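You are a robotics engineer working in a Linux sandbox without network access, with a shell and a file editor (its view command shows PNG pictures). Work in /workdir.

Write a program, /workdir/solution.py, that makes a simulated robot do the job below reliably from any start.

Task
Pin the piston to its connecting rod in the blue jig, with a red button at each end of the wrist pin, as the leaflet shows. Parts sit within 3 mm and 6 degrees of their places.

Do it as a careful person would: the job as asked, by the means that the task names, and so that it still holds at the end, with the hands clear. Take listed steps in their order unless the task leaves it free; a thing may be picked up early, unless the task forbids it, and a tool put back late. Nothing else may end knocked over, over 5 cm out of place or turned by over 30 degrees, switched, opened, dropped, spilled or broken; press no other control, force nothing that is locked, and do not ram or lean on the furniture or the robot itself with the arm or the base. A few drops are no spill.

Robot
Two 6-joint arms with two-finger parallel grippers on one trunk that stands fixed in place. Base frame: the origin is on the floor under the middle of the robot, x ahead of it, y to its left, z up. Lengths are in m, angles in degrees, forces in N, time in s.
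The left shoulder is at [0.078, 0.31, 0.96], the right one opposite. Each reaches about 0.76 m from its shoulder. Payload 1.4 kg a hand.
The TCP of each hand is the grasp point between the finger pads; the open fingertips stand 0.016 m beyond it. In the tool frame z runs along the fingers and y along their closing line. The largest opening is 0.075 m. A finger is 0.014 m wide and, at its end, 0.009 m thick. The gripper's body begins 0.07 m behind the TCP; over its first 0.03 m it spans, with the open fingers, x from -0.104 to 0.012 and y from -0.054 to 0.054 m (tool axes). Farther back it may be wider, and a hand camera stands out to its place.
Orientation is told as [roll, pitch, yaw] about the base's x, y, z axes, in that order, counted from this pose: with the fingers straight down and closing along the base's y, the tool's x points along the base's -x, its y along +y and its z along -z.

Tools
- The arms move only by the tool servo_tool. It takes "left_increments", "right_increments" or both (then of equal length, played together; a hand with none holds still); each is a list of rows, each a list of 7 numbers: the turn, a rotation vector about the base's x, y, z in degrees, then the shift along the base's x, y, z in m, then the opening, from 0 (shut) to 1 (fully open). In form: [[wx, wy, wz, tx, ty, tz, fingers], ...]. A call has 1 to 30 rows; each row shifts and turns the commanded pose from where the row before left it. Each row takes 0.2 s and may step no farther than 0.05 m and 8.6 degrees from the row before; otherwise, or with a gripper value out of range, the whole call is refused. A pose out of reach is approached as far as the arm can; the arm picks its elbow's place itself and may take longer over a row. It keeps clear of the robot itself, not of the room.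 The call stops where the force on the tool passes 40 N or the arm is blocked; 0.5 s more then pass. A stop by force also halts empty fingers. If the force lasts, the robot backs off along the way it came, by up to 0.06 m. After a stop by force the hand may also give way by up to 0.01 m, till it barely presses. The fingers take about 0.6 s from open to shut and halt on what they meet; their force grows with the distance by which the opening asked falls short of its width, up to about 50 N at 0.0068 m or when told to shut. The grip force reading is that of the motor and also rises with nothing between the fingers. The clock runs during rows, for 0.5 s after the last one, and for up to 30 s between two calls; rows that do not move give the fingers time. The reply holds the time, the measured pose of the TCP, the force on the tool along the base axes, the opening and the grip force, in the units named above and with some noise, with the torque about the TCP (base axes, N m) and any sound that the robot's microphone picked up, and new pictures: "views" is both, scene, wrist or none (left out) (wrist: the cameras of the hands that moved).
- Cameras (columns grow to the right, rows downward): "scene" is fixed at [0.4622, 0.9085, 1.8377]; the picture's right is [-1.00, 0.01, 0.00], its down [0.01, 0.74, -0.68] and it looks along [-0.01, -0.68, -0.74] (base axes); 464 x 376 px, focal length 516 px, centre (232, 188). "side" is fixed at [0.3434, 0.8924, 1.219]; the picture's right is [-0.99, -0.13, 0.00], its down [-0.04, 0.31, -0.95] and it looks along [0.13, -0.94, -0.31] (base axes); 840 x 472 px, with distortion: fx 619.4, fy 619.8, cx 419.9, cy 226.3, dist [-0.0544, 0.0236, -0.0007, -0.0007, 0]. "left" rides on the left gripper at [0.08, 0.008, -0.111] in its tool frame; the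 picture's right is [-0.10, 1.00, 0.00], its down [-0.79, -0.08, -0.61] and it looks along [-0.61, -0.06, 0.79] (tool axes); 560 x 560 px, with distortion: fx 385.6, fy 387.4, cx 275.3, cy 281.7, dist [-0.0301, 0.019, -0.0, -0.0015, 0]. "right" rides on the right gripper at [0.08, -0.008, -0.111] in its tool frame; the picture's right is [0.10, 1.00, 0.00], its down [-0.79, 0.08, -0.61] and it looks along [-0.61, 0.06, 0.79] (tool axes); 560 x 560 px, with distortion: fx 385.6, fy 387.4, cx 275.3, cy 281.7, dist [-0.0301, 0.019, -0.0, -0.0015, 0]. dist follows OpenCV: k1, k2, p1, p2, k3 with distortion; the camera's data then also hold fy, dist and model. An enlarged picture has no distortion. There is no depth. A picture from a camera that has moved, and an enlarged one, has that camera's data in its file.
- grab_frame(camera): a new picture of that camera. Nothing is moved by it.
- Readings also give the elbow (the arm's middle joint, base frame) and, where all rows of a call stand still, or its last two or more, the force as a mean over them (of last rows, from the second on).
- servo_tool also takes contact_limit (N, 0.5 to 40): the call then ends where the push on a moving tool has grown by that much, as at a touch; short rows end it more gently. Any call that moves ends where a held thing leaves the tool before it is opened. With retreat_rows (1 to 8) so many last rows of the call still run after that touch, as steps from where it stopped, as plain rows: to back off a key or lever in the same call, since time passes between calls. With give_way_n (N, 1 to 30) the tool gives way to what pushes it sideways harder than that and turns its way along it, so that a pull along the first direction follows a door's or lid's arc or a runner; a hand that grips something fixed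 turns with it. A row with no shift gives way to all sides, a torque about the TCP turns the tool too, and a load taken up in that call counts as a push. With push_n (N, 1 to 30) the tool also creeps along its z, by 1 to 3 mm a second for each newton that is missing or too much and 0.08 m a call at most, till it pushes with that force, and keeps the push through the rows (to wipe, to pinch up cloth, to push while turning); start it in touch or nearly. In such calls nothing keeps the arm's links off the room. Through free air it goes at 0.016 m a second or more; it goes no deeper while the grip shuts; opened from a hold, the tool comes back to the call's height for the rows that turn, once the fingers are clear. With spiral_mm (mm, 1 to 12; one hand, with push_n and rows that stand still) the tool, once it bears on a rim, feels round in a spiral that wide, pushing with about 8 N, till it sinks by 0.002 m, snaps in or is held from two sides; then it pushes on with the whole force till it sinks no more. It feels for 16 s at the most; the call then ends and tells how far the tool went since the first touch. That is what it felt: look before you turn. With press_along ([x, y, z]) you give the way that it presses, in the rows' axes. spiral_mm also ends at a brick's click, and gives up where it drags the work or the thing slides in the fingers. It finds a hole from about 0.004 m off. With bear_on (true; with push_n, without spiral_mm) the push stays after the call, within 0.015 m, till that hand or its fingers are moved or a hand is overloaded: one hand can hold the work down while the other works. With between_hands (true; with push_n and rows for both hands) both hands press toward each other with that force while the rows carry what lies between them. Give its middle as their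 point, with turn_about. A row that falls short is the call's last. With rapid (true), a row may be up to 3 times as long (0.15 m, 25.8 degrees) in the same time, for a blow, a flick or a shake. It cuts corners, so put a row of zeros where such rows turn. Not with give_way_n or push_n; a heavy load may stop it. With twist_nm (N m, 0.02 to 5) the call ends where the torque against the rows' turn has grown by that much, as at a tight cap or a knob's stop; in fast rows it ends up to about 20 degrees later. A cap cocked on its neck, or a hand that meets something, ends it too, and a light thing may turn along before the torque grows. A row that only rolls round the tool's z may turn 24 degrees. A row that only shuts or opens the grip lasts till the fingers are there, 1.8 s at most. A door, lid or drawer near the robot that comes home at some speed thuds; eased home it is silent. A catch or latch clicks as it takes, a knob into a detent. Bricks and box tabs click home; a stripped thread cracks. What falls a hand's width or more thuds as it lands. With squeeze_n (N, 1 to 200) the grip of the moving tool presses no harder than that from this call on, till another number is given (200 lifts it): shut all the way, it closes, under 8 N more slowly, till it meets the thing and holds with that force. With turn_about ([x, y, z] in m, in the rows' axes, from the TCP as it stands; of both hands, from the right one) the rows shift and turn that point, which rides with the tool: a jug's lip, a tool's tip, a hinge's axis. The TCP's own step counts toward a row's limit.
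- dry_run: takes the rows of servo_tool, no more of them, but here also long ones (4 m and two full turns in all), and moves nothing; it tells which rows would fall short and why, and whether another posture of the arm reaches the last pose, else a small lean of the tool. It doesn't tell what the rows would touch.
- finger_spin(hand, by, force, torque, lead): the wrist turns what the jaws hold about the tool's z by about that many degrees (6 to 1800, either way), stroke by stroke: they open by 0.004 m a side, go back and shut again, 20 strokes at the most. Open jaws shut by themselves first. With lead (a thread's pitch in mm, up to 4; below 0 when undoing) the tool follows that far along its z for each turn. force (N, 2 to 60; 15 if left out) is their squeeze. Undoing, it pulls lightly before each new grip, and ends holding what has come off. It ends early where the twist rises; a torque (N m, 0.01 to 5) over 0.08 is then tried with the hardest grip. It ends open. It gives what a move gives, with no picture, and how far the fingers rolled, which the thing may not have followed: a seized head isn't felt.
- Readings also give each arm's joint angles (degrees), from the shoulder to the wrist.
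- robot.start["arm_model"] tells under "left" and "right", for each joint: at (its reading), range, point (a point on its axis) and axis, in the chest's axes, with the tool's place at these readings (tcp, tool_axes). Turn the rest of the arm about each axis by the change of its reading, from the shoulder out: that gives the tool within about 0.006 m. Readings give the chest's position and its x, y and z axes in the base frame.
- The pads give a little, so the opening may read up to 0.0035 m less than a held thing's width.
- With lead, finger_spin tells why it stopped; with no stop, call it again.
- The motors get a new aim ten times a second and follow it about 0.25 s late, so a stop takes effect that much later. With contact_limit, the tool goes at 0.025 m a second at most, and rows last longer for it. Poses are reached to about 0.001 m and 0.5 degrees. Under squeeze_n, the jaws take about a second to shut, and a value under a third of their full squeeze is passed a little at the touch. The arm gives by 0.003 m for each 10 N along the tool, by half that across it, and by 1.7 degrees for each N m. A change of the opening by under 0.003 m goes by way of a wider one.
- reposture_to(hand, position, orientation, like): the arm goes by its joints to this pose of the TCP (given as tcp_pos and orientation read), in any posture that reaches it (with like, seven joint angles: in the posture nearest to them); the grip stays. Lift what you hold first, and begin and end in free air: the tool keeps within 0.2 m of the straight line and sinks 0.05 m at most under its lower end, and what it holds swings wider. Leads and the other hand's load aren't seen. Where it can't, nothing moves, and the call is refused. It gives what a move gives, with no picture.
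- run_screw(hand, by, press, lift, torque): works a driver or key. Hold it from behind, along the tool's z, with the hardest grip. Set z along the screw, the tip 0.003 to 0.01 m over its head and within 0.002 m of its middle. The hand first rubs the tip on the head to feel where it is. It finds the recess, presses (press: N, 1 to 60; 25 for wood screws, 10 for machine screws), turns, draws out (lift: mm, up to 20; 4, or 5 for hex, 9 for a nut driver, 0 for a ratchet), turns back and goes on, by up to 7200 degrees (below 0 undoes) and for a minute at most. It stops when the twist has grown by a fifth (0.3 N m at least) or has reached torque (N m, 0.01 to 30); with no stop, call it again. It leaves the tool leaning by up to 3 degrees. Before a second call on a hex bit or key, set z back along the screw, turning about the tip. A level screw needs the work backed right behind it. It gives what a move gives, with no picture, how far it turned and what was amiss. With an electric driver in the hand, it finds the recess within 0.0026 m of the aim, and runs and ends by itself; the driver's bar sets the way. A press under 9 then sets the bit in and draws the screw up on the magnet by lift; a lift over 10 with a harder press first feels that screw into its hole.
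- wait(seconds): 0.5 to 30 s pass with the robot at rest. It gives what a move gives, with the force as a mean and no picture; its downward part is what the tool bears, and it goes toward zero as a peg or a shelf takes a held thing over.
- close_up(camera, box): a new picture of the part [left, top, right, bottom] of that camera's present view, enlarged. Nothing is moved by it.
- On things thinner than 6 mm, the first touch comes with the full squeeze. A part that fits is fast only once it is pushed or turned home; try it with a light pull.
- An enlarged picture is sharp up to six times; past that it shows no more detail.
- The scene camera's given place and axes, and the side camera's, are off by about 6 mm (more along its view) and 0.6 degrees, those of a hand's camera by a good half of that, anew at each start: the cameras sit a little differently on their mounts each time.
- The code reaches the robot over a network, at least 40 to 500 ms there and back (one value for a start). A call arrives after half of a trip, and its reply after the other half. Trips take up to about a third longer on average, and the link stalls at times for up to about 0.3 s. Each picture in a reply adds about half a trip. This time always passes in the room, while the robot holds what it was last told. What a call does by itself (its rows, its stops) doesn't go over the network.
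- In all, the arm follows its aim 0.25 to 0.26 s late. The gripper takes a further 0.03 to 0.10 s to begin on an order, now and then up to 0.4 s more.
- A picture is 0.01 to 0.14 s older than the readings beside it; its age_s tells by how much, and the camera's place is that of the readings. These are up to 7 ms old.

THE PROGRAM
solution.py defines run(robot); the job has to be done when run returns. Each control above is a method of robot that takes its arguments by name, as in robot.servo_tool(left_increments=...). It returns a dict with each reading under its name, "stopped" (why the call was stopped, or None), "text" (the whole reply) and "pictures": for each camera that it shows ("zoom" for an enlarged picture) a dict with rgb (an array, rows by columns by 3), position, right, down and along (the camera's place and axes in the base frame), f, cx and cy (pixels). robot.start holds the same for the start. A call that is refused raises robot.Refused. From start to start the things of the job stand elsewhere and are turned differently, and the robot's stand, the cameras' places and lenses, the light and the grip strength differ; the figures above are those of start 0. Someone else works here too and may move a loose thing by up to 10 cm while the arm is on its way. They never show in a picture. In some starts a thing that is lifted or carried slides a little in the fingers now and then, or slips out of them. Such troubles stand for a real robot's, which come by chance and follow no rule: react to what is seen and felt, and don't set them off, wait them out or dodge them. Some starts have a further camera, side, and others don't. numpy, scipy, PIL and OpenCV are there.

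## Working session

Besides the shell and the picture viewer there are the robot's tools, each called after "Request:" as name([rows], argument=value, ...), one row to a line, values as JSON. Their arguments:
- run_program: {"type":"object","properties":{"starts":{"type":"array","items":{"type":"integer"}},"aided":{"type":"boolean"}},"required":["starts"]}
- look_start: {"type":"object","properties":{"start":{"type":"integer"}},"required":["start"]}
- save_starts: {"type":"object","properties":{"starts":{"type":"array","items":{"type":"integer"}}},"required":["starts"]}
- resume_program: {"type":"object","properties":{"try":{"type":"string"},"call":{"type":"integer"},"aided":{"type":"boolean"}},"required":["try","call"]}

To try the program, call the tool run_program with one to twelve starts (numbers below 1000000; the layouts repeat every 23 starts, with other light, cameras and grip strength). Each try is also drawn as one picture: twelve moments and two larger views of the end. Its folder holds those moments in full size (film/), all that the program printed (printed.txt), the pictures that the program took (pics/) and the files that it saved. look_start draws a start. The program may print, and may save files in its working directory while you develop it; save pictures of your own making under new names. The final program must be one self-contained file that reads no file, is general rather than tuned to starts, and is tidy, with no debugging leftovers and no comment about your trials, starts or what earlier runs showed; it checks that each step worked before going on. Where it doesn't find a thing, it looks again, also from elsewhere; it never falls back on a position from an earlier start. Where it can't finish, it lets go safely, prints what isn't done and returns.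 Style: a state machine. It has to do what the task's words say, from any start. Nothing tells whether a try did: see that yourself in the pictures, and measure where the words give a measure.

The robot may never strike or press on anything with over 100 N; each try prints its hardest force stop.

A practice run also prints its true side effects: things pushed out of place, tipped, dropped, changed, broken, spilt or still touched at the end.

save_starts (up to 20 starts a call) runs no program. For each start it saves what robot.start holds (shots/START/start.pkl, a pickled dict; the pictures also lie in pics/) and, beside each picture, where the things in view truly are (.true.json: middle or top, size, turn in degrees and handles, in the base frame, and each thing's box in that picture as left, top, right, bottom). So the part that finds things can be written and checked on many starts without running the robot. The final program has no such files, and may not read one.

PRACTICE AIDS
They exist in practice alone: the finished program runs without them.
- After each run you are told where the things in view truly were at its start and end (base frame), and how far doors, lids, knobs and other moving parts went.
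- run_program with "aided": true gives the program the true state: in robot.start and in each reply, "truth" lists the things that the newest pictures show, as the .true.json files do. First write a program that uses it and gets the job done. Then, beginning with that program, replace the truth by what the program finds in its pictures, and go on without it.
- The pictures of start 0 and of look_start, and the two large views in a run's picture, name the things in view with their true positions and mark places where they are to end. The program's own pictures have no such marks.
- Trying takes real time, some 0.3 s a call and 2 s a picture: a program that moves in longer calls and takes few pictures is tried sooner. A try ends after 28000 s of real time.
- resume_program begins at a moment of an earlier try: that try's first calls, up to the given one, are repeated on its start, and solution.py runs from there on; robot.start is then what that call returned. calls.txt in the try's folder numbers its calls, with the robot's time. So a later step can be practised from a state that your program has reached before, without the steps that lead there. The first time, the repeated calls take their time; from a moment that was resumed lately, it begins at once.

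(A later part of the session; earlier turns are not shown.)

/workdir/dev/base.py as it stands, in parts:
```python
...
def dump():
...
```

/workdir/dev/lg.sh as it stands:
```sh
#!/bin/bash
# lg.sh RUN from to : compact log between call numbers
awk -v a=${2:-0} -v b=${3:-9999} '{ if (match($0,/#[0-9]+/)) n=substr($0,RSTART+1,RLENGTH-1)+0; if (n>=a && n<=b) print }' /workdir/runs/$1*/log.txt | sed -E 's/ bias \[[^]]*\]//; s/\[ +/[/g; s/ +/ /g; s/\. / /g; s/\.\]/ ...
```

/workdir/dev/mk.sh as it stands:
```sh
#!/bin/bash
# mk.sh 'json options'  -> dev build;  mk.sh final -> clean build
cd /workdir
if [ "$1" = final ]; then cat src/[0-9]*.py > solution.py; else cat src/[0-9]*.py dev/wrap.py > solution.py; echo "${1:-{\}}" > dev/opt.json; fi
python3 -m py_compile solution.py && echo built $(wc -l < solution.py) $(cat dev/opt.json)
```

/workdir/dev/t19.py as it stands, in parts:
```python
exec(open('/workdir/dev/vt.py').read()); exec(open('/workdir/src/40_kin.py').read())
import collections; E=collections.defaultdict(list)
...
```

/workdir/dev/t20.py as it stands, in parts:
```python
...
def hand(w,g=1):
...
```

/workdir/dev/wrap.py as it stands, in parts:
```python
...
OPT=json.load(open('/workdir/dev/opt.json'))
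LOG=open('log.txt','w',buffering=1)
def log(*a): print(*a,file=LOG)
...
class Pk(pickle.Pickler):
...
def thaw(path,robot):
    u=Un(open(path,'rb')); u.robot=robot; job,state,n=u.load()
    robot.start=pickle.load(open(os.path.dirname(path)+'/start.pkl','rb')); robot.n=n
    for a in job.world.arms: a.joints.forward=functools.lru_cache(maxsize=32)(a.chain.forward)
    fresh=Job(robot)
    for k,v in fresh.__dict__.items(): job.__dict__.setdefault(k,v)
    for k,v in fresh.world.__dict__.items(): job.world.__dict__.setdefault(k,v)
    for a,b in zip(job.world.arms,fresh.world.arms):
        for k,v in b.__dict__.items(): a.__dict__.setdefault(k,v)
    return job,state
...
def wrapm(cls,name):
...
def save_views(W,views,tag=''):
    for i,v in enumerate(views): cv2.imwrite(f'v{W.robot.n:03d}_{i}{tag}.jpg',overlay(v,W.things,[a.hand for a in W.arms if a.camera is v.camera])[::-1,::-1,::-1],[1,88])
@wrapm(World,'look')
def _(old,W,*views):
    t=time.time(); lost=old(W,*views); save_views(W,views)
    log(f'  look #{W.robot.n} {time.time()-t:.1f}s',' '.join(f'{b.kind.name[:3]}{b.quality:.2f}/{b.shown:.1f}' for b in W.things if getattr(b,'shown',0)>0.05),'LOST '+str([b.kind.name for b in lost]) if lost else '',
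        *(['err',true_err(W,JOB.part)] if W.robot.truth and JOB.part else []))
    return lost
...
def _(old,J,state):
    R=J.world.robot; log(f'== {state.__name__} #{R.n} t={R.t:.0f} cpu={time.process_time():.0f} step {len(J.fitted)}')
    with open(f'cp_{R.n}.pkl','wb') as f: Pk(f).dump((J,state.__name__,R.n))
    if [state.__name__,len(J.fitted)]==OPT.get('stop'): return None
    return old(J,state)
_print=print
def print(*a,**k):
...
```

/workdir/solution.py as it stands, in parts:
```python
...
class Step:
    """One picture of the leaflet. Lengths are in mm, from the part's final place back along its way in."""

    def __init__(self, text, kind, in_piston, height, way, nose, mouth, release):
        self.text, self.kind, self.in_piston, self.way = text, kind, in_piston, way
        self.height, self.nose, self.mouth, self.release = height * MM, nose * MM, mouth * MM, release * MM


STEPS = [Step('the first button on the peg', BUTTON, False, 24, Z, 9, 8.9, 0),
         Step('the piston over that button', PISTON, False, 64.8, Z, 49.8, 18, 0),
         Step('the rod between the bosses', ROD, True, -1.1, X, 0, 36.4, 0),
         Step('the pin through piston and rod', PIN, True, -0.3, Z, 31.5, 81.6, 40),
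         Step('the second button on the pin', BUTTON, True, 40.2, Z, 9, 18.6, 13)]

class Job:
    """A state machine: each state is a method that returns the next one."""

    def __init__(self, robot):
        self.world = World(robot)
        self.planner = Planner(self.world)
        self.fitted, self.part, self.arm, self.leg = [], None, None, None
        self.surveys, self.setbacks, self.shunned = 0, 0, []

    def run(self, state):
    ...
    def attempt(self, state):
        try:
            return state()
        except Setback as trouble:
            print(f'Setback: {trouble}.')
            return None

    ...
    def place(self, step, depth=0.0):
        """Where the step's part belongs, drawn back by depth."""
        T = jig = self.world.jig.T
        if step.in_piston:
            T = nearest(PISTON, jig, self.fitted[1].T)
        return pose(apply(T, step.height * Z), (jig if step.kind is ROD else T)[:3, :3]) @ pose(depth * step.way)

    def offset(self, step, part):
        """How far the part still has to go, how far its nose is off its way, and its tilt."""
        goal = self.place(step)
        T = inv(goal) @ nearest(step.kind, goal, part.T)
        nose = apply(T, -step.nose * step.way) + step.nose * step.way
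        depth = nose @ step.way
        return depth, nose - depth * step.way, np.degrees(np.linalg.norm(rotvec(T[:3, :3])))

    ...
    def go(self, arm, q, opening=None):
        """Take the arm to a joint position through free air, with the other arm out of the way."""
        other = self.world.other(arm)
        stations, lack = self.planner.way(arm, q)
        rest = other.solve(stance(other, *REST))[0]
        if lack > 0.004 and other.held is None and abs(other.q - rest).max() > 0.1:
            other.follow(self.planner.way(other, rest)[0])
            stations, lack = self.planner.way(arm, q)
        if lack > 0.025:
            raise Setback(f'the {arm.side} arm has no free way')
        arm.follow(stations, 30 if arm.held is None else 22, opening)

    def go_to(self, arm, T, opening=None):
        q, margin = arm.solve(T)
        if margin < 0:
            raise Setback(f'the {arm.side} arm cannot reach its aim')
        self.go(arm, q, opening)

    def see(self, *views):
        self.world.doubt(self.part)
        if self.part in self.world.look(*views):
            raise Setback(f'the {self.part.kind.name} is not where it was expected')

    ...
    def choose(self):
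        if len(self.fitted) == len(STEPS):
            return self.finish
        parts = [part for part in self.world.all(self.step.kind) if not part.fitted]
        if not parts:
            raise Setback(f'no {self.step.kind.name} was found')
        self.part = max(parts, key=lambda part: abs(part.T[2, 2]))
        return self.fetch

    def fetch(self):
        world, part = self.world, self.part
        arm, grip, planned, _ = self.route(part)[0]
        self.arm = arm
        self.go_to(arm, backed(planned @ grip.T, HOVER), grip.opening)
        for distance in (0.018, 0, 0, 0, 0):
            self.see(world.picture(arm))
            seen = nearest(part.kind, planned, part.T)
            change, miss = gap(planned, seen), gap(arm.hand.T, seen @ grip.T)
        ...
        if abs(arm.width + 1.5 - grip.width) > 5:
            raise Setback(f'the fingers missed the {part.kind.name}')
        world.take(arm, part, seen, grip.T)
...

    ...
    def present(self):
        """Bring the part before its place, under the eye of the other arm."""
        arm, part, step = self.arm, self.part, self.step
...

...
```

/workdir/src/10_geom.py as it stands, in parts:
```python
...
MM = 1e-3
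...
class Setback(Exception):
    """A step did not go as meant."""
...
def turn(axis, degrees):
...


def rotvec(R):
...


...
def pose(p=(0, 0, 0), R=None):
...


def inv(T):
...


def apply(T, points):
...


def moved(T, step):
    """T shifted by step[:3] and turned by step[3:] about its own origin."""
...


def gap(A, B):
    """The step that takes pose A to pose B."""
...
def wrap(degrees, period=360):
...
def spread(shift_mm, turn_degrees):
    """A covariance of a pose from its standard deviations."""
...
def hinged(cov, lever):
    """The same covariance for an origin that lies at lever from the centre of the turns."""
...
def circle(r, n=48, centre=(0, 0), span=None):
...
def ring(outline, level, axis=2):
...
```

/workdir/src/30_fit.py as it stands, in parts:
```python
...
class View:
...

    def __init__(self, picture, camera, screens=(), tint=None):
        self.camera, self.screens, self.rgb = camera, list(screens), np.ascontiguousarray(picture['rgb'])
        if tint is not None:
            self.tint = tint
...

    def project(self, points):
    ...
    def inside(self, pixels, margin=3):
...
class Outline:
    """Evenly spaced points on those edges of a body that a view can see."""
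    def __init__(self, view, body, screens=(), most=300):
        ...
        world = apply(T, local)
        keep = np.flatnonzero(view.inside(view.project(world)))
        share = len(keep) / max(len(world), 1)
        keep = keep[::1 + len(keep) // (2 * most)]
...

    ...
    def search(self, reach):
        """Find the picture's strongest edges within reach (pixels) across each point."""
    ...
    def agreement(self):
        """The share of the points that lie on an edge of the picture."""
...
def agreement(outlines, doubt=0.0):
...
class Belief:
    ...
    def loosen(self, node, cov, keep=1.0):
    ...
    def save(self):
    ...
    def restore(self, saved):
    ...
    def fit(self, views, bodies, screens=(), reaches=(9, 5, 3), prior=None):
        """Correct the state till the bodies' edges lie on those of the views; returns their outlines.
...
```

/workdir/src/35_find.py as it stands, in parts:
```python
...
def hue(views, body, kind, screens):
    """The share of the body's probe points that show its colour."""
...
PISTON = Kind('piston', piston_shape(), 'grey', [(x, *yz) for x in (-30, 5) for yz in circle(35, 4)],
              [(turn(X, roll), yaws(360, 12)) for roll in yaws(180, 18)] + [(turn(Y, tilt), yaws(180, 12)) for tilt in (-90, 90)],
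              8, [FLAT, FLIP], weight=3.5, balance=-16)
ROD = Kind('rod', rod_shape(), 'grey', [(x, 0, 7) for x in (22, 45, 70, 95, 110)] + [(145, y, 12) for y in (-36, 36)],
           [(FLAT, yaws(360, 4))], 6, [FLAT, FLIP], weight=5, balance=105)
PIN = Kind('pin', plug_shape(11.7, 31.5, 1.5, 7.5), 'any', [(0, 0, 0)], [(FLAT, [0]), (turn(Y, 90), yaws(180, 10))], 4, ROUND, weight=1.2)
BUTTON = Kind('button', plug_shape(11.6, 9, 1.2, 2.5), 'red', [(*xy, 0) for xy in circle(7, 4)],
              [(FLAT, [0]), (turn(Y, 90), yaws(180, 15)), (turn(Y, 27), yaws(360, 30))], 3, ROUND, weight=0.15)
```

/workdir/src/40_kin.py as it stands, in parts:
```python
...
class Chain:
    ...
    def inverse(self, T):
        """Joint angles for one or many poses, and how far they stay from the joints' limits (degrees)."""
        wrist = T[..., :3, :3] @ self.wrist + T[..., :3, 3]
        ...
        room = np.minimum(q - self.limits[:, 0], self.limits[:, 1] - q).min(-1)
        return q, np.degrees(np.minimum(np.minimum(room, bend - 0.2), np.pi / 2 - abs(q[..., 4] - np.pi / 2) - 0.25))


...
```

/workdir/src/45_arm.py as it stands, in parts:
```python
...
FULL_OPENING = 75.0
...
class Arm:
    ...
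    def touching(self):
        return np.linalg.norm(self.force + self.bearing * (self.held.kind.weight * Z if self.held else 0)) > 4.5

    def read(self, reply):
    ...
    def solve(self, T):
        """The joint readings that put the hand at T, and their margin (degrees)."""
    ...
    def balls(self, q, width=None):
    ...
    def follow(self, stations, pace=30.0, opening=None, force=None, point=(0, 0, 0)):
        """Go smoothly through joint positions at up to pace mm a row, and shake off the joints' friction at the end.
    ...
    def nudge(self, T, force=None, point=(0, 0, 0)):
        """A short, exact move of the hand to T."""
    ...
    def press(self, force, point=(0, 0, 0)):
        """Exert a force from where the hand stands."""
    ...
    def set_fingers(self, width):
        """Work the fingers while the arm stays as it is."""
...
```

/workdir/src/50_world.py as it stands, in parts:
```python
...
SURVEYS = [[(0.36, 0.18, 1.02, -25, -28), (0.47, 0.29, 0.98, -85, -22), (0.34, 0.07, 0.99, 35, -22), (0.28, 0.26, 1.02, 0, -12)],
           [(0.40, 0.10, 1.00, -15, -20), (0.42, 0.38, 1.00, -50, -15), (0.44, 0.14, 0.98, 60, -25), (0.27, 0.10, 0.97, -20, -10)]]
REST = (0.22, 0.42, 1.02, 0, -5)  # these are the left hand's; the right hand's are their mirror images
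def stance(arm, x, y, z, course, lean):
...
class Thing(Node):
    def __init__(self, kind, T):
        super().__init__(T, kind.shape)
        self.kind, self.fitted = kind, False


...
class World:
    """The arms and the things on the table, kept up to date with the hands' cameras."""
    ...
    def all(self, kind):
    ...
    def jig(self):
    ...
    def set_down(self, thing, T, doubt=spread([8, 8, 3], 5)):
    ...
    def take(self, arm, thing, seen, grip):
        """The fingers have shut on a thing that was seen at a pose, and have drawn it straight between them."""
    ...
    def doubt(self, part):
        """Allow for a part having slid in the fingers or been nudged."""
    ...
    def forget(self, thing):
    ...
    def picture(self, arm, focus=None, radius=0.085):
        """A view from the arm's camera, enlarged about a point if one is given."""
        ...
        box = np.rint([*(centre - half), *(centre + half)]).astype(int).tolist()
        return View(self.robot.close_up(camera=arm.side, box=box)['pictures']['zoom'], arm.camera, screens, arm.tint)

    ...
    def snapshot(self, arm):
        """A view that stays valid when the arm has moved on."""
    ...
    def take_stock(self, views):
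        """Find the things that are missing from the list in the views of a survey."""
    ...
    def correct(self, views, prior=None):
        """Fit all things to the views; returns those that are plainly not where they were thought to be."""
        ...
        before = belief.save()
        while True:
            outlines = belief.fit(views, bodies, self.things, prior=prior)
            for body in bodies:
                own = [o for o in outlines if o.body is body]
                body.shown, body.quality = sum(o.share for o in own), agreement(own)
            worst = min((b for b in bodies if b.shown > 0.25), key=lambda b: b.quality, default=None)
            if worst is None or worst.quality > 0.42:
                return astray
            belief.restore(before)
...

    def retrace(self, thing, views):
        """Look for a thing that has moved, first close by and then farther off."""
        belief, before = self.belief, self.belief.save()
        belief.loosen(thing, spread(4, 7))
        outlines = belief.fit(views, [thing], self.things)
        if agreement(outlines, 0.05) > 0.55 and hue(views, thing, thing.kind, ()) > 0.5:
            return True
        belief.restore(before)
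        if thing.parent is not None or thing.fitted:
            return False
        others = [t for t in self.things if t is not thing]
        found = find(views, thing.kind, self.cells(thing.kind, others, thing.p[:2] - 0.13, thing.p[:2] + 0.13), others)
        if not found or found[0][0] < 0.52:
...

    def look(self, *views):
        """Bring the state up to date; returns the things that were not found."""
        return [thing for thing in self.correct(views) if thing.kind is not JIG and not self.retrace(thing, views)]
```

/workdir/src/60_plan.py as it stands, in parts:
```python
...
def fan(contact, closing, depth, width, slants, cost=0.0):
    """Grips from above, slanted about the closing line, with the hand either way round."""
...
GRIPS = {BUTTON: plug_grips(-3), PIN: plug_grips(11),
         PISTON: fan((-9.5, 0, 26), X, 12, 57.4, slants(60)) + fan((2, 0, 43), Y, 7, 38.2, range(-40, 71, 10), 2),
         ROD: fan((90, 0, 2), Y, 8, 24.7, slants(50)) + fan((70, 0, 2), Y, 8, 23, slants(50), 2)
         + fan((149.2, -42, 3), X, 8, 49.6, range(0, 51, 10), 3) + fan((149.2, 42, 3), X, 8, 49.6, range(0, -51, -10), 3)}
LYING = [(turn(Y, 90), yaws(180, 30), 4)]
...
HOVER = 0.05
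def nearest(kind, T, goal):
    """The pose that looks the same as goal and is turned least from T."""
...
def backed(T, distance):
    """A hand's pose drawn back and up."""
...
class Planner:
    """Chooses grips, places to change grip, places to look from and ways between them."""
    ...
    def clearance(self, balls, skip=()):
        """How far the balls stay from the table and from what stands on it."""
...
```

```bash
cd /workdir && python3 - <<'E'
p='src/60_plan.py'; s=open(p).read()
s=s.replace("fan((149.2, -42, 3), X, 8, 49.6, range(0, 51, 10), 3) + fan((149.2, 42, 3), X, 8, 49.6, range(0, -51, -10), 3)","fan((149.2, -42, 4.5), X, 7, 49.6, range(0, 61, 10), 3) + fan((149.2, 42, 4.5), X, 7, 49.6, range(0, -61, -10), 3)")
open(p,'w').write(s)
p='src/35_find.py'; s=open(p).read()
s=s.replace("weight=3.5, balance=-16","weight=4.8, balance=-16")
open(p,'w').write(s)
p='src/45_arm.py'; s=open(p).read()
s=s.replace("""        return np.linalg.norm(self.force + self.bearing * (self.held.kind.weight * Z if self.held else 0)) > 4.5
""","""        return abs(self.force[2] + (self.held.kind.weight if self.bearing else 0)) > 2.8 or np.linalg.norm(self.force[:2]) > 12
""")
open(p,'w').write(s)
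p='src/30_fit.py'; s=open(p).read()
s=s.replace("""    def __init__(self, picture, camera, screens=(), tint=None):
        self.camera, self.screens, self.rgb = camera, list(screens), np.ascontiguousarray(picture['rgb'])
""","""    def __init__(self, picture, camera, screens=(), tint=None, zone=(np.zeros(3), np.inf)):
        self.camera, self.screens, self.rgb = camera, list(screens), np.ascontiguousarray(picture['rgb'])
        self.zone = zone  # the ball within which edges are matched
""")
s=s.replace("""        keep = np.flatnonzero(view.inside(view.project(world)))
""","""        keep = np.flatnonzero(view.inside(view.project(world)) & (np.linalg.norm(world - view.zone[0], axis=1) < view.zone[1]))
""")
open(p,'w').write(s)
p='src/50_world.py'; s=open(p).read()
s=s.replace("['pictures']['zoom'], arm.camera, screens, arm.tint)","['pictures']['zoom'], arm.camera, screens, arm.tint, (focus, 1.25 * radius))")
s=s.replace("""        while True:
            outlines = belief.fit(views, bodies, self.things, prior=prior)
""","""        while True:
            if prior or len(views) == 1:
                outlines = belief.fit(views, bodies, self.things, prior=prior)
            else:
                for view in views:
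                    belief.fit([view], bodies, self.things, reaches=(9, 4))
                outlines = belief.fit(views, bodies, self.things, reaches=(5, 3), prior=before)
""")
s=s.replace("""        belief, before = self.belief, self.belief.save()
        belief.loosen(thing, spread(4, 7))
        outlines = belief.fit(views, [thing], self.things)
        if agreement(outlines, 0.05) > 0.55 and hue(views, thing, thing.kind, ()) > 0.5:
            return True
        belief.restore(before)
        if thing.parent is not None or thing.fitted:
""","""        belief, before = self.belief, self.belief.save()
        for sag in (0, 12, -12, 25, -25, 40, -40) if thing.parent else (0,):
            thing.value = pose(R=turn(Y, sag)) @ thing.value
            belief.loosen(thing, hinged(spread([4, 0.5, 4], [2, 7, 2]), thing.value[:3, 3]) if thing.parent else spread(4, 7))
            outlines = belief.fit(views, [thing], self.things)
            if agreement(outlines, 0.05) > 0.55 and hue(views, thing, thing.kind, ()) > 0.5:
                return True
            belief.restore(before)
        if thing.parent or thing.fitted:
""")
s=s.replace("""    def look(self, *views):
""","""    def likeliest(self, thing, poses, views):
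        \"\"\"Put a thing at that one of some poses which the views bear out best.\"\"\"
        def support(T):
            thing.value = T
            outlines = [o for o in (Outline(view, thing, self.things) for view in views) if len(o) >= 8]
            for o in outlines:
                o.search(3 * o.grain)
            return sum(o.share * (o.agreement() - 0.5) for o in outlines)

        self.set_down(thing, max(poses, key=support), spread([0.5, 0.5, 1.5], 1))

    def look(self, *views):
""")
open(p,'w').write(s)
E
cat > src/70_job.py <<'E'


# ---------------------------------------------------------------- the job

class Step:
    """One picture of the leaflet. Lengths are in mm, from the part's final place back along its way in."""

    def __init__(self, text, kind, in_piston, height, way, nose, mouth, release, leeway):
        self.text, self.kind, self.in_piston, self.way = text, kind, in_piston, way
        self.height, self.nose, self.mouth, self.release, self.leeway = np.array([height, nose, mouth, release, leeway]) * MM


STEPS = [Step('the first button on the peg', BUTTON, False, 24, Z, 9, 8.9, 0, 2.2),
         Step('the piston over that button', PISTON, False, 64.8, Z, 49.8, 18, 0, 3),
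         Step('the rod between the bosses', ROD, True, 0, X, 0, 36.4, 0, 2.2),
         Step('the pin through piston and rod', PIN, True, -0.3, Z, 31.5, 81.6, 40, 21),
         Step('the second button on the pin', BUTTON, True, 40.2, Z, 9, 18.6, 13, 2)]
PATIENCE = 10  # setbacks that are borne in one step


class Job:
    """A state machine: each state is a method that returns the next one."""

    def __init__(self, robot):
        self.world = World(robot)
        self.planner = Planner(self.world)
        self.fitted, self.part, self.arm = [], None, self.world.arms[0]
        self.leg, self.origin, self.shunned = None, None, []
        self.surveys = self.setbacks = self.pushes = self.parkings = self.fumbles = 0

    def run(self, state):
        while state:
            state = self.attempt(state)

    def attempt(self, state):
        try:
            return state()
        except (Setback, self.world.robot.Refused, np.linalg.LinAlgError) as trouble:
            print(f'Setback: {trouble}.')
            self.setbacks += 1
            if state == self.finish or self.setbacks > PATIENCE + 2:
                return self.report
            return self.give_up if self.setbacks >= PATIENCE else self.recover

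    @property
    def step(self):
        return STEPS[len(self.fitted)]

    def place(self, step, depth=0.0):
        """Where the step's part belongs, drawn back by depth."""
        T = jig = self.world.jig.T
        if step.in_piston:
            T = nearest(PISTON, jig, self.fitted[1].T)
        return pose(apply(T, step.height * Z), (jig if step.kind is ROD else T)[:3, :3]) @ pose(depth * step.way)

    def offset(self, step, part):
        """How far the part still has to go, how far its nose is off its way, and its tilt."""
        goal = self.place(step)
        T = inv(goal) @ nearest(step.kind, goal, part.T)
        nose = apply(T, -step.nose * step.way) + step.nose * step.way
        depth = nose @ step.way
        return depth, nose - depth * step.way, np.degrees(np.linalg.norm(rotvec(T[:3, :3])))

    def route(self, part):
        step = self.step
        entry = self.place(step, step.mouth + 0.012)[:3, 3] - self.place(step, step.release)[:3, 3]
        return self.planner.route(part, self.place(step, step.release), entry, self.shunned)

    # ------------------------------------------------------------ moves and looks

    def go(self, arm, q, opening=None):
        """Take the arm to a joint position through free air, with the other arm out of the way."""
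        other = self.world.other(arm)
        stations, lack = self.planner.way(arm, q)
        rest = other.solve(stance(other, *REST))[0]
        if lack > 0.004 and other.held is None and abs(other.q - rest).max() > 0.1:
            other.follow(self.planner.way(other, rest)[0])
            stations, lack = self.planner.way(arm, q)
        if lack > 0.025:
            raise Setback(f'the {arm.side} arm has no free way')
        arm.follow(stations, 30 if arm.held is None else 22, opening)

    def go_to(self, arm, T, opening=None):
        q, margin = arm.solve(T)
        if margin < 0:
            raise Setback(f'the {arm.side} arm cannot reach its aim')
        self.go(arm, q, opening)

    def see(self, *views):
        self.world.doubt(self.part)
        if self.part in self.world.look(*views):
            raise Setback(f'the {self.part.kind.name} is not where it was expected')

    def close_ups(self):
        """Both hands' pictures of the place where the part goes in."""
        step = self.step
        focus, radius = (0.07, 0.13) if step.kind is ROD else (step.mouth - step.nose, 0.085)
        return [self.world.picture(arm, self.place(step, focus)[:3, 3], radius) for arm in self.world.arms]

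    def watch(self):
        self.see(*self.close_ups())
        return self.offset(self.step, self.part)

    def aim(self, depth):
        """The hand's pose that has the part on its way at this depth."""
        return nearest(self.part.kind, self.part.T, self.place(self.step, depth)) @ inv(self.part.value)

    def advance(self, depth, force=0.0):
        """Bring the part to a depth, and press it on with a force if it is held up there."""
        step, part = self.step, self.part
        way = self.place(step)[:3, :3] @ step.way
        self.arm.nudge(self.aim(depth), -force * way, apply(inv(self.arm.hand.T), part.p - step.nose * way))
        return self.watch()

    def line_up(self, depth, tolerance):
        """Hold the part freely on its way at a depth."""
        for _ in range(5):
            self.arm.nudge(self.aim(depth))
            reached, aside, tilt = self.watch()
            if np.linalg.norm(aside + (reached - depth) * (self.step.way == X)) < tolerance and tilt < 1.5:
                break

    def back_off(self, arm, distance=HOVER):
        joints, margins = arm.solve(np.array([backed(arm.hand.T, d * distance) for d in (0.4, 1)]))
        arm.follow(joints[margins > 0] if (margins > 0).any() else [arm.q], 12)

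    def let_go(self):
        arm, part = self.arm, self.part
        arm.bearing = False
        arm.press((0, 0, 0))
        T = part.T
        arm.set_fingers(min(round(arm.width) + 12, FULL_OPENING))
        arm.held = None
        self.world.set_down(part, T, spread(2, 3))
        self.back_off(arm)

    # ------------------------------------------------------------ states

    def survey(self):
        """Look over the table with both hands' cameras."""
        world, views = self.world, []
        for arm in world.arms:
            for spot in [REST, *SURVEYS[self.surveys % len(SURVEYS)], REST]:
                q = arm.solve(stance(arm, *spot))[0]
                arm.follow(self.planner.way(arm, q)[0] if world.ground else [q], opening=FULL_OPENING)
                if spot is not REST:
                    views.append(world.snapshot(arm))
        self.surveys += 1
        world.take_stock(views)
        return self.choose

    def choose(self):
        if len(self.fitted) == len(STEPS):
            return self.finish
        parts = [part for part in self.world.all(self.step.kind) if not part.fitted]
        self.part = max(parts, key=lambda part: abs(part.T[2, 2]), default=None)
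        if self.part is None:
            raise Setback(f'no {self.step.kind.name} was found')
        return self.fetch

    def fetch(self):
        world, part = self.world, self.part
        arm, grip, planned, _ = self.route(part)[0]
        self.arm = arm
        self.go_to(arm, backed(planned @ grip.T, HOVER), grip.opening)
        for distance in (0.018, 0, 0, 0, 0):
            self.see(world.picture(arm))
            seen = nearest(part.kind, planned, part.T)
            change, miss = gap(planned, seen), gap(arm.hand.T, seen @ grip.T)
            if np.linalg.norm(change[:3]) > 0.02 or np.linalg.norm(change[3:]) > 0.25:
                raise Setback(f'the {part.kind.name} has moved')
            if (abs(miss[:3] @ arm.hand.T[:3, :3]) < np.array([1.5, 2.5, 1.5]) * MM).all():
                break
            arm.nudge(backed(seen @ grip.T, distance))
        arm.set_fingers(0)
        if abs(arm.width + 1.5 - grip.width) > 5:
            self.shunned.append((arm, planned @ grip.T))
            arm.set_fingers(grip.opening)
            raise Setback(f'the fingers missed the {part.kind.name}')
        self.origin, self.fumbles, self.pushes = arm.hand.T, 0, 0
        world.take(arm, part, seen, grip.T)
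        arm.follow([arm.solve(moved(arm.hand.T, d * Z))[0] for d in (0.02, HOVER)], 10)
        return self.carry

    def carry(self):
        self.see(self.world.picture(self.arm))
        legs = self.route(self.part)
        self.leg = legs[0]
        return self.park if len(legs) > 1 else self.present

    def park(self):
        """Put the part down on the table so as to take it anew."""
        arm, part, T = self.arm, self.part, self.leg[3]
        self.go_to(arm, moved(T, HOVER * Z) @ inv(part.value))
        for height in (0.015, 0.002):
            self.see(self.world.picture(arm))
            arm.nudge(moved(nearest(part.kind, part.T, T), height * Z) @ inv(part.value))
        arm.bearing = False
        arm.press(-2 * Z)
        self.let_go()
        self.parkings += 1
        if self.parkings > 4:
            raise Setback(f'the {part.kind.name} has to be put down again and again')
        self.see(self.world.picture(arm))
        return self.fetch

    def present(self):
        """Bring the part before its place, under the eye of the other arm."""
        arm, part, step = self.arm, self.part, self.step
        other, twin = self.world.other(arm), inv(self.place(step, step.release)) @ self.leg[3]
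        hands = [self.place(step, depth) @ twin @ inv(part.value) for depth in (step.mouth + 0.016, step.release)]
        hands.insert(0, moved(hands[0], 0.025 * Z))
        busy = list(arm.solve(np.array(hands))[0])
        mouth = self.place(step, 0.024 if step.kind is ROD else step.mouth - step.nose)
        self.go(arm, busy[0])
        lookout = self.planner.lookout(other, apply(mouth, np.vstack([ring(circle(0.014, 6), z) for z in (0.002, 0.012)])), busy)
        if lookout is not None:
            self.go(other, lookout, FULL_OPENING)
        self.see(*map(self.world.picture, self.world.arms))
        self.watch()
        self.line_up(step.mouth + 0.012, 3 * MM)
        return self.slide if step.kind is ROD else self.enter

    def enter(self):
        """Set the part's nose into its hole."""
        step = self.step
        for force in (1.5, 2, 3, 5):
            self.line_up(step.mouth + 0.005, 1.1 * MM)
            for _ in range(2):
                depth, aside, _ = self.advance(step.mouth - 0.001, force)
                if depth < step.mouth - 0.0028 and np.linalg.norm(aside) < 2.2 * MM:
                    return self.lower
        raise Setback(f'the {step.kind.name} did not find its way in')

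    def lower(self):
        step, force = self.step, 0.0
        depth = self.offset(step, self.part)[0]
        while depth > step.release + 0.0015:
            last, aim = depth, max(depth - 0.016, step.release)
            depth = self.advance(aim, force + (aim == step.release))[0]
            force += 2 * (last - depth < 0.003)
            if force > 8:
                if step.release and depth < step.mouth - 0.02:
                    break
                raise Setback(f'the {step.kind.name} is stuck')
        self.let_go()
        return self.check

    def slide(self):
        """Bring the rod's eye between the bosses."""
        step = self.step
        self.line_up(step.mouth + 0.005, 1.1 * MM)
        for depth in (0.026, 0.012):
            self.line_up(depth, 3 * MM)
        self.line_up(0, 0.9 * MM)
        self.let_go()
        return self.check

    def check(self):
        step, part, views = self.step, self.part, self.close_ups()
        if step.release:
            part.value = self.place(step)
            self.world.correct(views)
            self.world.likeliest(part, [self.place(step, d) for d in np.arange(0, step.mouth, 0.0015)], views)
        self.world.doubt(part)
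        lost = part in self.world.look(*views) and not step.release
        depth, aside, tilt = self.offset(step, part)
        sits = not lost and np.linalg.norm(aside + depth * step.way) < step.leeway and tilt < 5
        if step.release and self.pushes < (3 if not sits else step is STEPS[-1]):
            return self.push
        if not sits:
            raise Setback(f'the {part.kind.name} does not sit right')
        part.fitted = True
        self.fitted.append(part)
        self.setbacks, self.parkings, self.shunned = 0, 0, []
        return self.choose

    def push(self):
        """Press the part home with the shut fingertips."""
        arm, step = self.arm, self.step
        self.pushes += 1
        arm.set_fingers(0)
        R = arm.hand.T[:3, :3]
        tip = min(np.array([(6.5, 0, 16), (-9, 0, 16)]) * MM, key=lambda corner: R[2] @ corner)

        def above(height):
            top = self.offset(step, self.part)[0] + step.nose
            return pose(self.place(step, top + height)[:3, 3] - R @ tip, R)

        for height in (0.015, 0.004):
            arm.nudge(above(height))
            self.world.correct(self.close_ups())
        arm.nudge(above(0), -3 * Z, tip)
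        arm.press(-(3 + 3 * self.pushes) * Z, tip)
        arm.press((0, 0, 0))
        self.back_off(arm)
        arm.set_fingers(FULL_OPENING / 2)
        return self.check

    def recover(self):
        """Get the hand into free air and see where the work can go on."""
        arm, part = self.arm, self.part
        if arm.held:
            arm.set_fingers(0)
            if arm.width < 4:
                arm.held, arm.bearing = None, False
                self.world.forget(part)
        if arm.held:
            arm.bearing, self.fumbles = True, self.fumbles + 1
            depth, aside, _ = self.offset(self.step, part)
            if depth < self.step.mouth + 0.005 and np.linalg.norm(aside) < 0.01:
                arm.nudge(self.aim(self.step.mouth + 0.012), 0 * Z)
            arm.nudge(moved(arm.hand.T, 0.015 * Z))
            return self.carry if self.fumbles < 3 else self.put_back
        if self.world.ground and self.planner.clearance(arm.balls(arm.q)) < 0.025:
            self.back_off(arm, 0.035)
        if part in self.world.things and part.quality < 0.42:
            self.world.forget(part)
        return self.choose if part in self.world.things else self.survey

    def put_back(self):
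        """Return the part to where it was taken from, by touch."""
        arm = self.arm
        self.go_to(arm, moved(self.origin, HOVER * Z))
        arm.bearing = False
        arm.nudge(moved(self.origin, 0.01 * Z), -3 * Z)
        self.let_go()
        self.shunned.append((arm, self.origin))
        self.world.forget(self.part)
        return self.survey if self.setbacks < PATIENCE else self.finish

    def give_up(self):
        return self.put_back if self.arm.held and self.arm.width > 4 else self.finish

    def finish(self):
        """Take both hands clear of the work."""
        for arm in sorted(self.world.arms, key=lambda arm: arm is not self.arm):
            rest = arm.solve(stance(arm, *REST))[0]
            arm.follow(self.planner.way(arm, rest)[0] if self.world.ground else [rest])
        return self.report

    def report(self):
        left = [step.text for step in STEPS[len(self.fitted):]]
        print('Not done: ' + '; '.join(left) + '.' if left else 'The piston is pinned to its rod, with a button at each end.')


def run(robot):
    job = Job(robot)
    job.run(job.survey)
E
python3 - <<'E'
p='/workdir/src/50_world.py'; s=open(p).read()
s=s.replace("        self.kind, self.fitted = kind, False\n","        self.kind, self.fitted, self.shown, self.quality = kind, False, 0.0, 1.0\n")
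open(p,'w').write(s)
p='/workdir/dev/wrap.py'; s=open(p).read()
s=s.replace("""    t=time.time(); lost=old(W,*views); save_views(W,views)
""","""    keep_look(W,views); t=time.time(); lost=old(W,*views); save_views(W,views)
""")
s=s.replace("""@wrapm(World,'look')
""","""def keep_look(W,views,tag='lk'):
    raw=[v.rgb for v in views]; mem=[v.memory for v in views]
    for v in views: v.rgb,v.memory=cv2.imencode('.png',v.rgb)[1],{}
    with open(f'{tag}_{W.robot.n:03d}.pkl','wb') as f: Pk(f).dump(((JOB,views),None,W.robot.n))
    for v,r,m in zip(views,raw,mem): v.rgb,v.memory=r,m
@wrapm(World,'look')
""")
s=s.replace("""    t=time.time()
    try: old(W,views)
""","""    keep_look(W,views,'sv'); t=time.time()
    try: old(W,views)
""")
s=s.replace("""    if [state.__name__,len(J.fitted)]==OPT.get('stop'): return None
""","""    if [state.__name__,len(J.fitted)]==OPT.get('stop') or J.setbacks>=OPT.get('setbacks',99) or time.time()-T0>OPT.get('minutes',999)*60: return None
""")
s=s.replace("LOG=open(","T0=time.time()\nLOG=open(")
s=s.replace("""    for k,v in fresh.world.__dict__""","""    for t in job.world.things: t.__dict__.setdefault('quality',1.0); t.__dict__.setdefault('shown',0.0)
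    for k,v in fresh.world.__dict__""")
open(p,'w').write(s)
E
dev/mk.sh '{"resume":"/workdir/runs/024_start99/cp_110.pkl","setbacks":2}'
```

```text
built 2005 {"resume":"/workdir/runs/024_start99/cp_110.pkl","setbacks":2}
```

Request:
resume_program(try="024_start99", call=110, aided=true)

```text
start 99: the program ran to its end; ended at 519 s after 29 calls; force stops 0; side effects: new rod is still touched; picture: runs/025_start99/film.png
truly, at the start (base frame, m): red pin button middle [0.461, 0.208, 0.741], turned -95.0 degrees; forged piston middle [0.518, 0.348, 0.78], turned -2.0 degrees; bushed connecting rod middle [0.369, -0.091, 0.742], turned -16.0 degrees; steel wrist pin middle [0.331, 0.1, 0.761], turned -19.0 degrees; red pin button middle [0.464, 0.044, 0.739], turned -80.0 degrees; scrap tray middle [0.425, 0.53, 0.744], turned -90.0 degrees
truly, at the end (base frame, m): red pin button middle [0.461, 0.208, 0.741], turned -95.0 degrees; forged piston middle [0.564, 0.184, 0.795], turned -90.0 degrees; bushed connecting rod middle [0.563, 0.045, 0.796], turned -90.0 degrees; steel wrist pin middle [0.331, 0.1, 0.761], turned -19.0 degrees; red pin button middle [0.565, 0.175, 0.754], turned 133.0 degrees; piston leaflet middle [0.777, 0.019, 0.863], turned -105.0 degrees
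Setback: the left arm cannot reach its aim.
Setback: the left arm cannot reach its aim.
```

```bash
cd /workdir && dev/lg.sh 025_start99 0 400
```

```text
== check #110 t=0 cpu=1 step 1
 look #112 0.6s jig0.71/0.2 pis0.78/2.0 err [-12.4 13.7 -0.1]
 offset depth 0.6 (mouth 18) aside [-0.4 -2.5 0 ] tilt 0.6
== choose #112 t=0 cpu=2 step 2
== fetch #112 t=0 cpu=2 step 2
 route 0.4s l w25 (0.38 -0.09 lean 30 to -13)->(0.56 0.10 lean 30 to -87)
 way l 0.6s to (0.36 -0.08 lean 30 to -13) n5 lack 47
 way r 0.1s to (0.22 -0.42 lean 5 to -0) n1 lack 0
 move #115 r want [-291.7 -474.5 145.7] left [-4.1 -3.4 2.7] 1.5d F [-0.7 -0.9 -0.6] w75.0
 way l 0.1s to (0.36 -0.08 lean 30 to -13) n3 lack 0
 move #117 l want [-181.1 -283.7 -85 ] left [-2.6 2.6 -0.6] 0.3d F [-1.8 0.6 -0.1] w41.0
 look #118 0.3s jig0.83/0.3 rod0.79/0.5 err [5.2 5.3 -2.2]
 move #119 l want [3.3 -0.5 -31.4] left [2 0.6 -0.1] 0.2d F [0.3 -0.8 -0.1] w41.0
 look #120 0.3s jig0.84/0.2 rod0.67/0.6 err [6 5.3 -2.2]
 move #121 l want [6.2 -0.6 -17.7] left [0.2 1 -0.4] 0.2d F [1.2 -2.2 -1.5] w41.0
 look #122 0.3s jig0.83/0.1 rod0.62/0.6 err [5.8 5.3 -1.9]
 move #124 l want [0 0 50] left [2.7 -2.9 5.1] 1.1d F [1.2 -0.5 -6.6] w25.1
== carry #124 t=466 cpu=4 step 2
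 look #125 0.3s jig0.82/0.3 rod0.61/0.6 err [5.1 5.1 -1.7]
 route 0.4s l w25 (0.37 -0.08 lean 29 to -12)->(0.56 0.10 lean 30 to -86)
== present #125 t=466 cpu=5 step 2
 way l 0.7s to (0.56 0.05 lean 30 to -86) n3 lack 0
 move #129 l want [183.6 134.4 35.6] left [0.1 -2.2 -1.8] 0.6d F [-8.6 3.4 -5.8] w25.1
 way r 0.1s to (0.35 -0.03 lean 48 to 45) n1 lack 0
 move #131 r want [125.5 389.4 -58.3] left [-1 2.8 1.4] 0.6d F [1.1 0.2 -0.3] w75.0
 look #133 0.9s jig0.77/0.7 pis0.70/0.9 cra0.70/1.0 str0.57/0.9 rod0.70/1.4 but0.53/1.0 pin0.69/0.6 err [-4.6 13.5 -1.3]
 look #135 0.6s jig0.79/0.6 pis0.78/0.9 str0.83/0.1 rod0.69/1.2 err [-4.4 13.3 -1.3]
 offset depth 47.2 (mouth 36) aside [0 -5.9 26.1] tilt 1.5
 move #136 l want [5.2 -0.8 -24 ] left [-0.9 -0.3 -1.1] 0.2d F [1.6 -0.5 -6.1] w25.1
 look #138 0.7s jig0.75/0.5 pis0.79/0.8 str0.77/0.1 rod0.77/0.8 err [-3.9 13.3 -2.1]
 offset depth 47.2 (mouth 36) aside [0 -1 -0.9] tilt 0.4
 >> Setback: the left arm cannot reach its aim.
== recover #138 t=515 cpu=9 step 2
 offset depth 47.1 (mouth 36) aside [0 -1.4 -1.3] tilt 0.3
 >> Setback: the left arm cannot reach its aim.
== recover #139 t=519 cpu=9 step 2
end 139 518.9 8.762069665
```

```bash
cd /workdir && python3 - <<'E'
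p='src/40_kin.py'; s=open(p).read()
s=s.replace("""        return q, np.degrees(np.minimum(np.minimum(room, bend - 0.2), np.pi / 2 - abs(q[..., 4] - np.pi / 2) - 0.25))
""","""        room = np.degrees(np.minimum(room, np.pi / 2 - abs(q[..., 4] - np.pi / 2) - 0.25))
        return q, np.minimum(room, (abs(upper) + abs(fore) - abs(span) - 2 * MM) / (3 * MM))
""")
s=s.replace("and how far they stay from the joints' limits (degrees).","and their margin: degrees from a limit, or steps of 3 mm from full stretch.")
open(p,'w').write(s)
p='src/35_find.py'; s=open(p).read()
s=s.replace("weight=5, balance=105","weight=5.6, balance=105")
open(p,'w').write(s)
p='src/70_job.py'; s=open(p).read()
s=s.replace("""            arm.nudge(moved(arm.hand.T, 0.015 * Z))
            return self.carry""","""            self.back_off(arm, 0.02)
            return self.carry""")
s=s.replace("if depth < self.step.mouth + 0.005 and np","if depth < self.step.mouth + 0.003 and np")
open(p,'w').write(s)
E
export OMP_NUM_THREADS=1; (timeout 500 python3 dev/w1.py 92 93 94 95 96 97 > /tmp/a.txt &  timeout 500 python3 dev/w1.py 98 99 100 101 102 103 > /tmp/b.txt; wait); cat /tmp/a.txt /tmp/b.txt | sed 's/ lean / L/g; s/, cam low//g; s/, cam high/ hi/g' | grep -v "button.*>"
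```

```text
92 peg [0.611 0.03 ]
   piston 0.8s r w57 (0.49 0.09 L54 to 90)->(0.42 -0.15 L30 to -0) | l w57 (0.42 -0.15 L50 to -0)->(0.61 0.04 L50 to 0)
   rod 0.4s r w25 (0.49 -0.31 L0 to 89 hi)->(0.43 -0.19 L0 to 0 hi) | r w50 (0.42 -0.26 L40 to 30)->(0.56 -0.12 L40 to 0)
   pin 1.1s l w23 (0.59 0.41 L30 to 10)->(0.38 0.53 L55 to -45 hi) | l w23 (0.39 0.52 L45 to -45)->(0.61 0.03 L45 to -30)
93 peg [0.614 0.122]
   piston 0.9s l w57 (0.45 0.34 L2 to -41)->(0.39 0.37 L0 to 0 hi) | l w57 (0.39 0.37 L40 to -60)->(0.61 0.13 L40 to -1)
   rod 0.7s r w25 (0.53 -0.24 L10 to -37)->(0.49 -0.40 L10 to 80) | r w50 (0.43 -0.45 L40 to -10)->(0.57 -0.03 L40 to -1)
   pin 0.9s l w23 (0.51 0.08 L45 to -72)->(0.61 0.13 L45 to -31)
94 peg [0.615 0.034]
   piston 1.1s l w57 (0.45 0.28 L30 to 113 hi)->(0.41 -0.15 L60 to -90) | r w57 (0.41 -0.15 L60 to 90)->(0.61 0.04 L60 to 1)
   rod 0.3s r w50 (0.56 -0.38 L40 to 47)->(0.57 -0.12 L40 to 1)
   pin 0.8s l w23 (0.56 0.14 L45 to -76)->(0.61 0.04 L45 to -29)
95 peg [0.562 0.078]
   piston 1.0s l w57 (0.55 0.23 L45 to 23)->(0.57 0.32 L30 to -60 hi) | l w57 (0.57 0.32 L30 to -60)->(0.56 0.09 L30 to -0)
   rod 0.4s r w25 (0.37 -0.17 L50 to 99)->(0.56 -0.02 L50 to 90)
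   pin 1.3s l w23 (0.47 0.08 L35 to -10)->(0.56 0.08 L35 to -30)
96 peg [0.6   0.071]
   piston 1.0s l w57 (0.46 0.27 L39 to 95)->(0.60 0.08 L40 to -1)
   rod 0.5s r w50 (0.35 -0.11 L30 to -65)->(0.55 -0.08 L30 to -1)
   pin 0.8s l w23 (0.39 0.11 L45 to -109)->(0.59 0.07 L45 to -31)
97 peg [0.559 0.081]
   piston 1.1s l w38 (0.45 0.35 L20 to 138 hi)->(0.54 0.31 L70 to 30) | l w57 (0.56 0.32 L30 to -60)->(0.56 0.09 L30 to 1)
   rod 0.4s r w50 (0.52 -0.26 L40 to 91)->(0.51 -0.07 L40 to 1)
   pin 2.6s no grip that is within reach leads to the jig [0.609 0.071 0.735]
98 peg [0.567 0.023]
   piston 1.0s l w57 (0.51 0.21 L14 to -74)->(0.34 -0.09 L20 to -90) | r w57 (0.34 -0.09 L50 to 90)->(0.56 0.03 L50 to -0)
   rod 0.3s r w25 (0.40 -0.21 L50 to 76)->(0.57 -0.07 L50 to 90)
99 peg [0.558 0.179]
   piston 1.0s l w57 (0.51 0.35 L20 to 91)->(0.56 0.19 L20 to 0)
   rod 0.5s r w50 (0.42 -0.15 L40 to 74)->(0.51 0.03 L40 to 0)
   pin 1.3s l w23 (0.33 0.11 L25 to -125)->(0.56 0.18 L25 to -30)
100 peg [0.52  0.073]
   piston 1.1s l w57 (0.37 0.32 L40 to 125 hi)->(0.51 0.33 L50 to 90) | l w57 (0.51 0.33 L20 to -90)->(0.52 0.08 L20 to -1)
   rod 0.4s r w25 (0.35 -0.12 L40 to 26)->(0.52 -0.02 L40 to 89)
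   pin 1.7s l w23 (0.43 0.09 L25 to -88)->(0.52 0.07 L25 to -31)
101 peg [0.622 0.026]
   piston 0.8s l w57 (0.41 0.24 L50 to -72)->(0.62 0.04 L50 to 0)
   rod 0.3s r w50 (0.49 -0.32 L40 to 37)->(0.57 -0.12 L40 to 0)
   pin 0.7s l w23 (0.39 -0.03 L45 to -120)->(0.62 0.03 L45 to -30)
102 peg [0.565 0.021]
   piston 0.8s r w38 (0.38 0.25 L50 to 88)->(0.56 0.01 L40 to 90 hi)
   rod 0.2s r w25 (0.47 -0.35 L50 to 52)->(0.56 -0.08 L50 to 90)
   pin 7.7s l w23 (0.55 0.40 L17 to 14)->(0.35 0.26 L25 to 60) | l w23 (0.35 0.26 L25 to 60 hi)->(0.56 0.03 L65 to -30)
103 peg [0.506 0.071]
   rod 1.0s r w25 (0.29 -0.22 L10 to 80 hi)->(0.41 -0.42 L10 to 160 hi) | r w25 (0.41 -0.42 L30 to -20)->(0.50 -0.02 L30 to 89)
   pin 0.9s no grip that is within reach leads to the jig [0.522 0.451 0.737]
```

```bash
cd /workdir && sed -i 's|abs(span) - 2 \* MM) / (3 \* MM))|abs(span) - 3 * MM) / (2.2 * MM))|; s/or steps of 3 mm from full stretch/or steps of 2.2 mm from full stretch/' src/40_kin.py && cat > dev/sc1.py <<'E'
GRIPS[ROD]=[g for g in GRIPS[ROD] if g.width>40]
JOB.run(getattr(JOB,state) if 0 else JOB.choose)
E
dev/mk.sh '{"resume":"/workdir/runs/025_start99/cp_112.pkl","setbacks":2,"script":"/workdir/dev/sc1.py"}'; grep -n . runs/025_start99/calls.txt | sed -n '1,4p;110,116p'
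```

```text
built 2006 {"resume":"/workdir/runs/025_start99/cp_112.pkl","setbacks":2,"script":"/workdir/dev/sc1.py"}
1:1 2.7 s servo_tool
2:2 9.5 s servo_tool
3:3 15.4 s servo_tool
4:4 18.7 s servo_tool
110:110 413.6 s servo_tool
111:111 413.9 s close_up
112:112 414.6 s close_up
113:113 418.6 s servo_tool
114:114 425.4 s servo_tool
115:115 432.3 s servo_tool
116:116 437.1 s servo_tool
```

Request:
resume_program(try="025_start99", call=112, aided=true)

```text
start 99: the program ran to its end; ended at 758 s after 118 calls; force stops 0; side effects: none; picture: runs/026_start99/film.png
truly, at the start (base frame, m): red pin button middle [0.461, 0.208, 0.741], turned -95.0 degrees; forged piston middle [0.518, 0.348, 0.78], turned -2.0 degrees; bushed connecting rod middle [0.369, -0.091, 0.742], turned -16.0 degrees; steel wrist pin middle [0.331, 0.1, 0.761], turned -19.0 degrees; red pin button middle [0.464, 0.044, 0.739], turned -80.0 degrees; scrap tray middle [0.425, 0.53, 0.744], turned -90.0 degrees
truly, at the end (base frame, m): red pin button middle [0.461, 0.208, 0.741], turned -95.0 degrees; forged piston middle [0.564, 0.184, 0.795], turned -91.0 degrees; bushed connecting rod middle [0.567, 0.093, 0.794], turned -90.0 degrees; steel wrist pin middle [0.331, 0.1, 0.761], turned -19.0 degrees; piston leaflet middle [0.777, 0.019, 0.863], turned -105.0 degrees; scrap tray middle [0.425, 0.53, 0.744], turned -90.0 degrees; rusty gear middle [0.575, 0.57, 0.764], turned -90.0 degrees; gear carton middle [0.575, 0.57, 0.74], turned -90.0 degrees
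Setback: the rod does not sit right.
Setback: the rod does not sit right.
```

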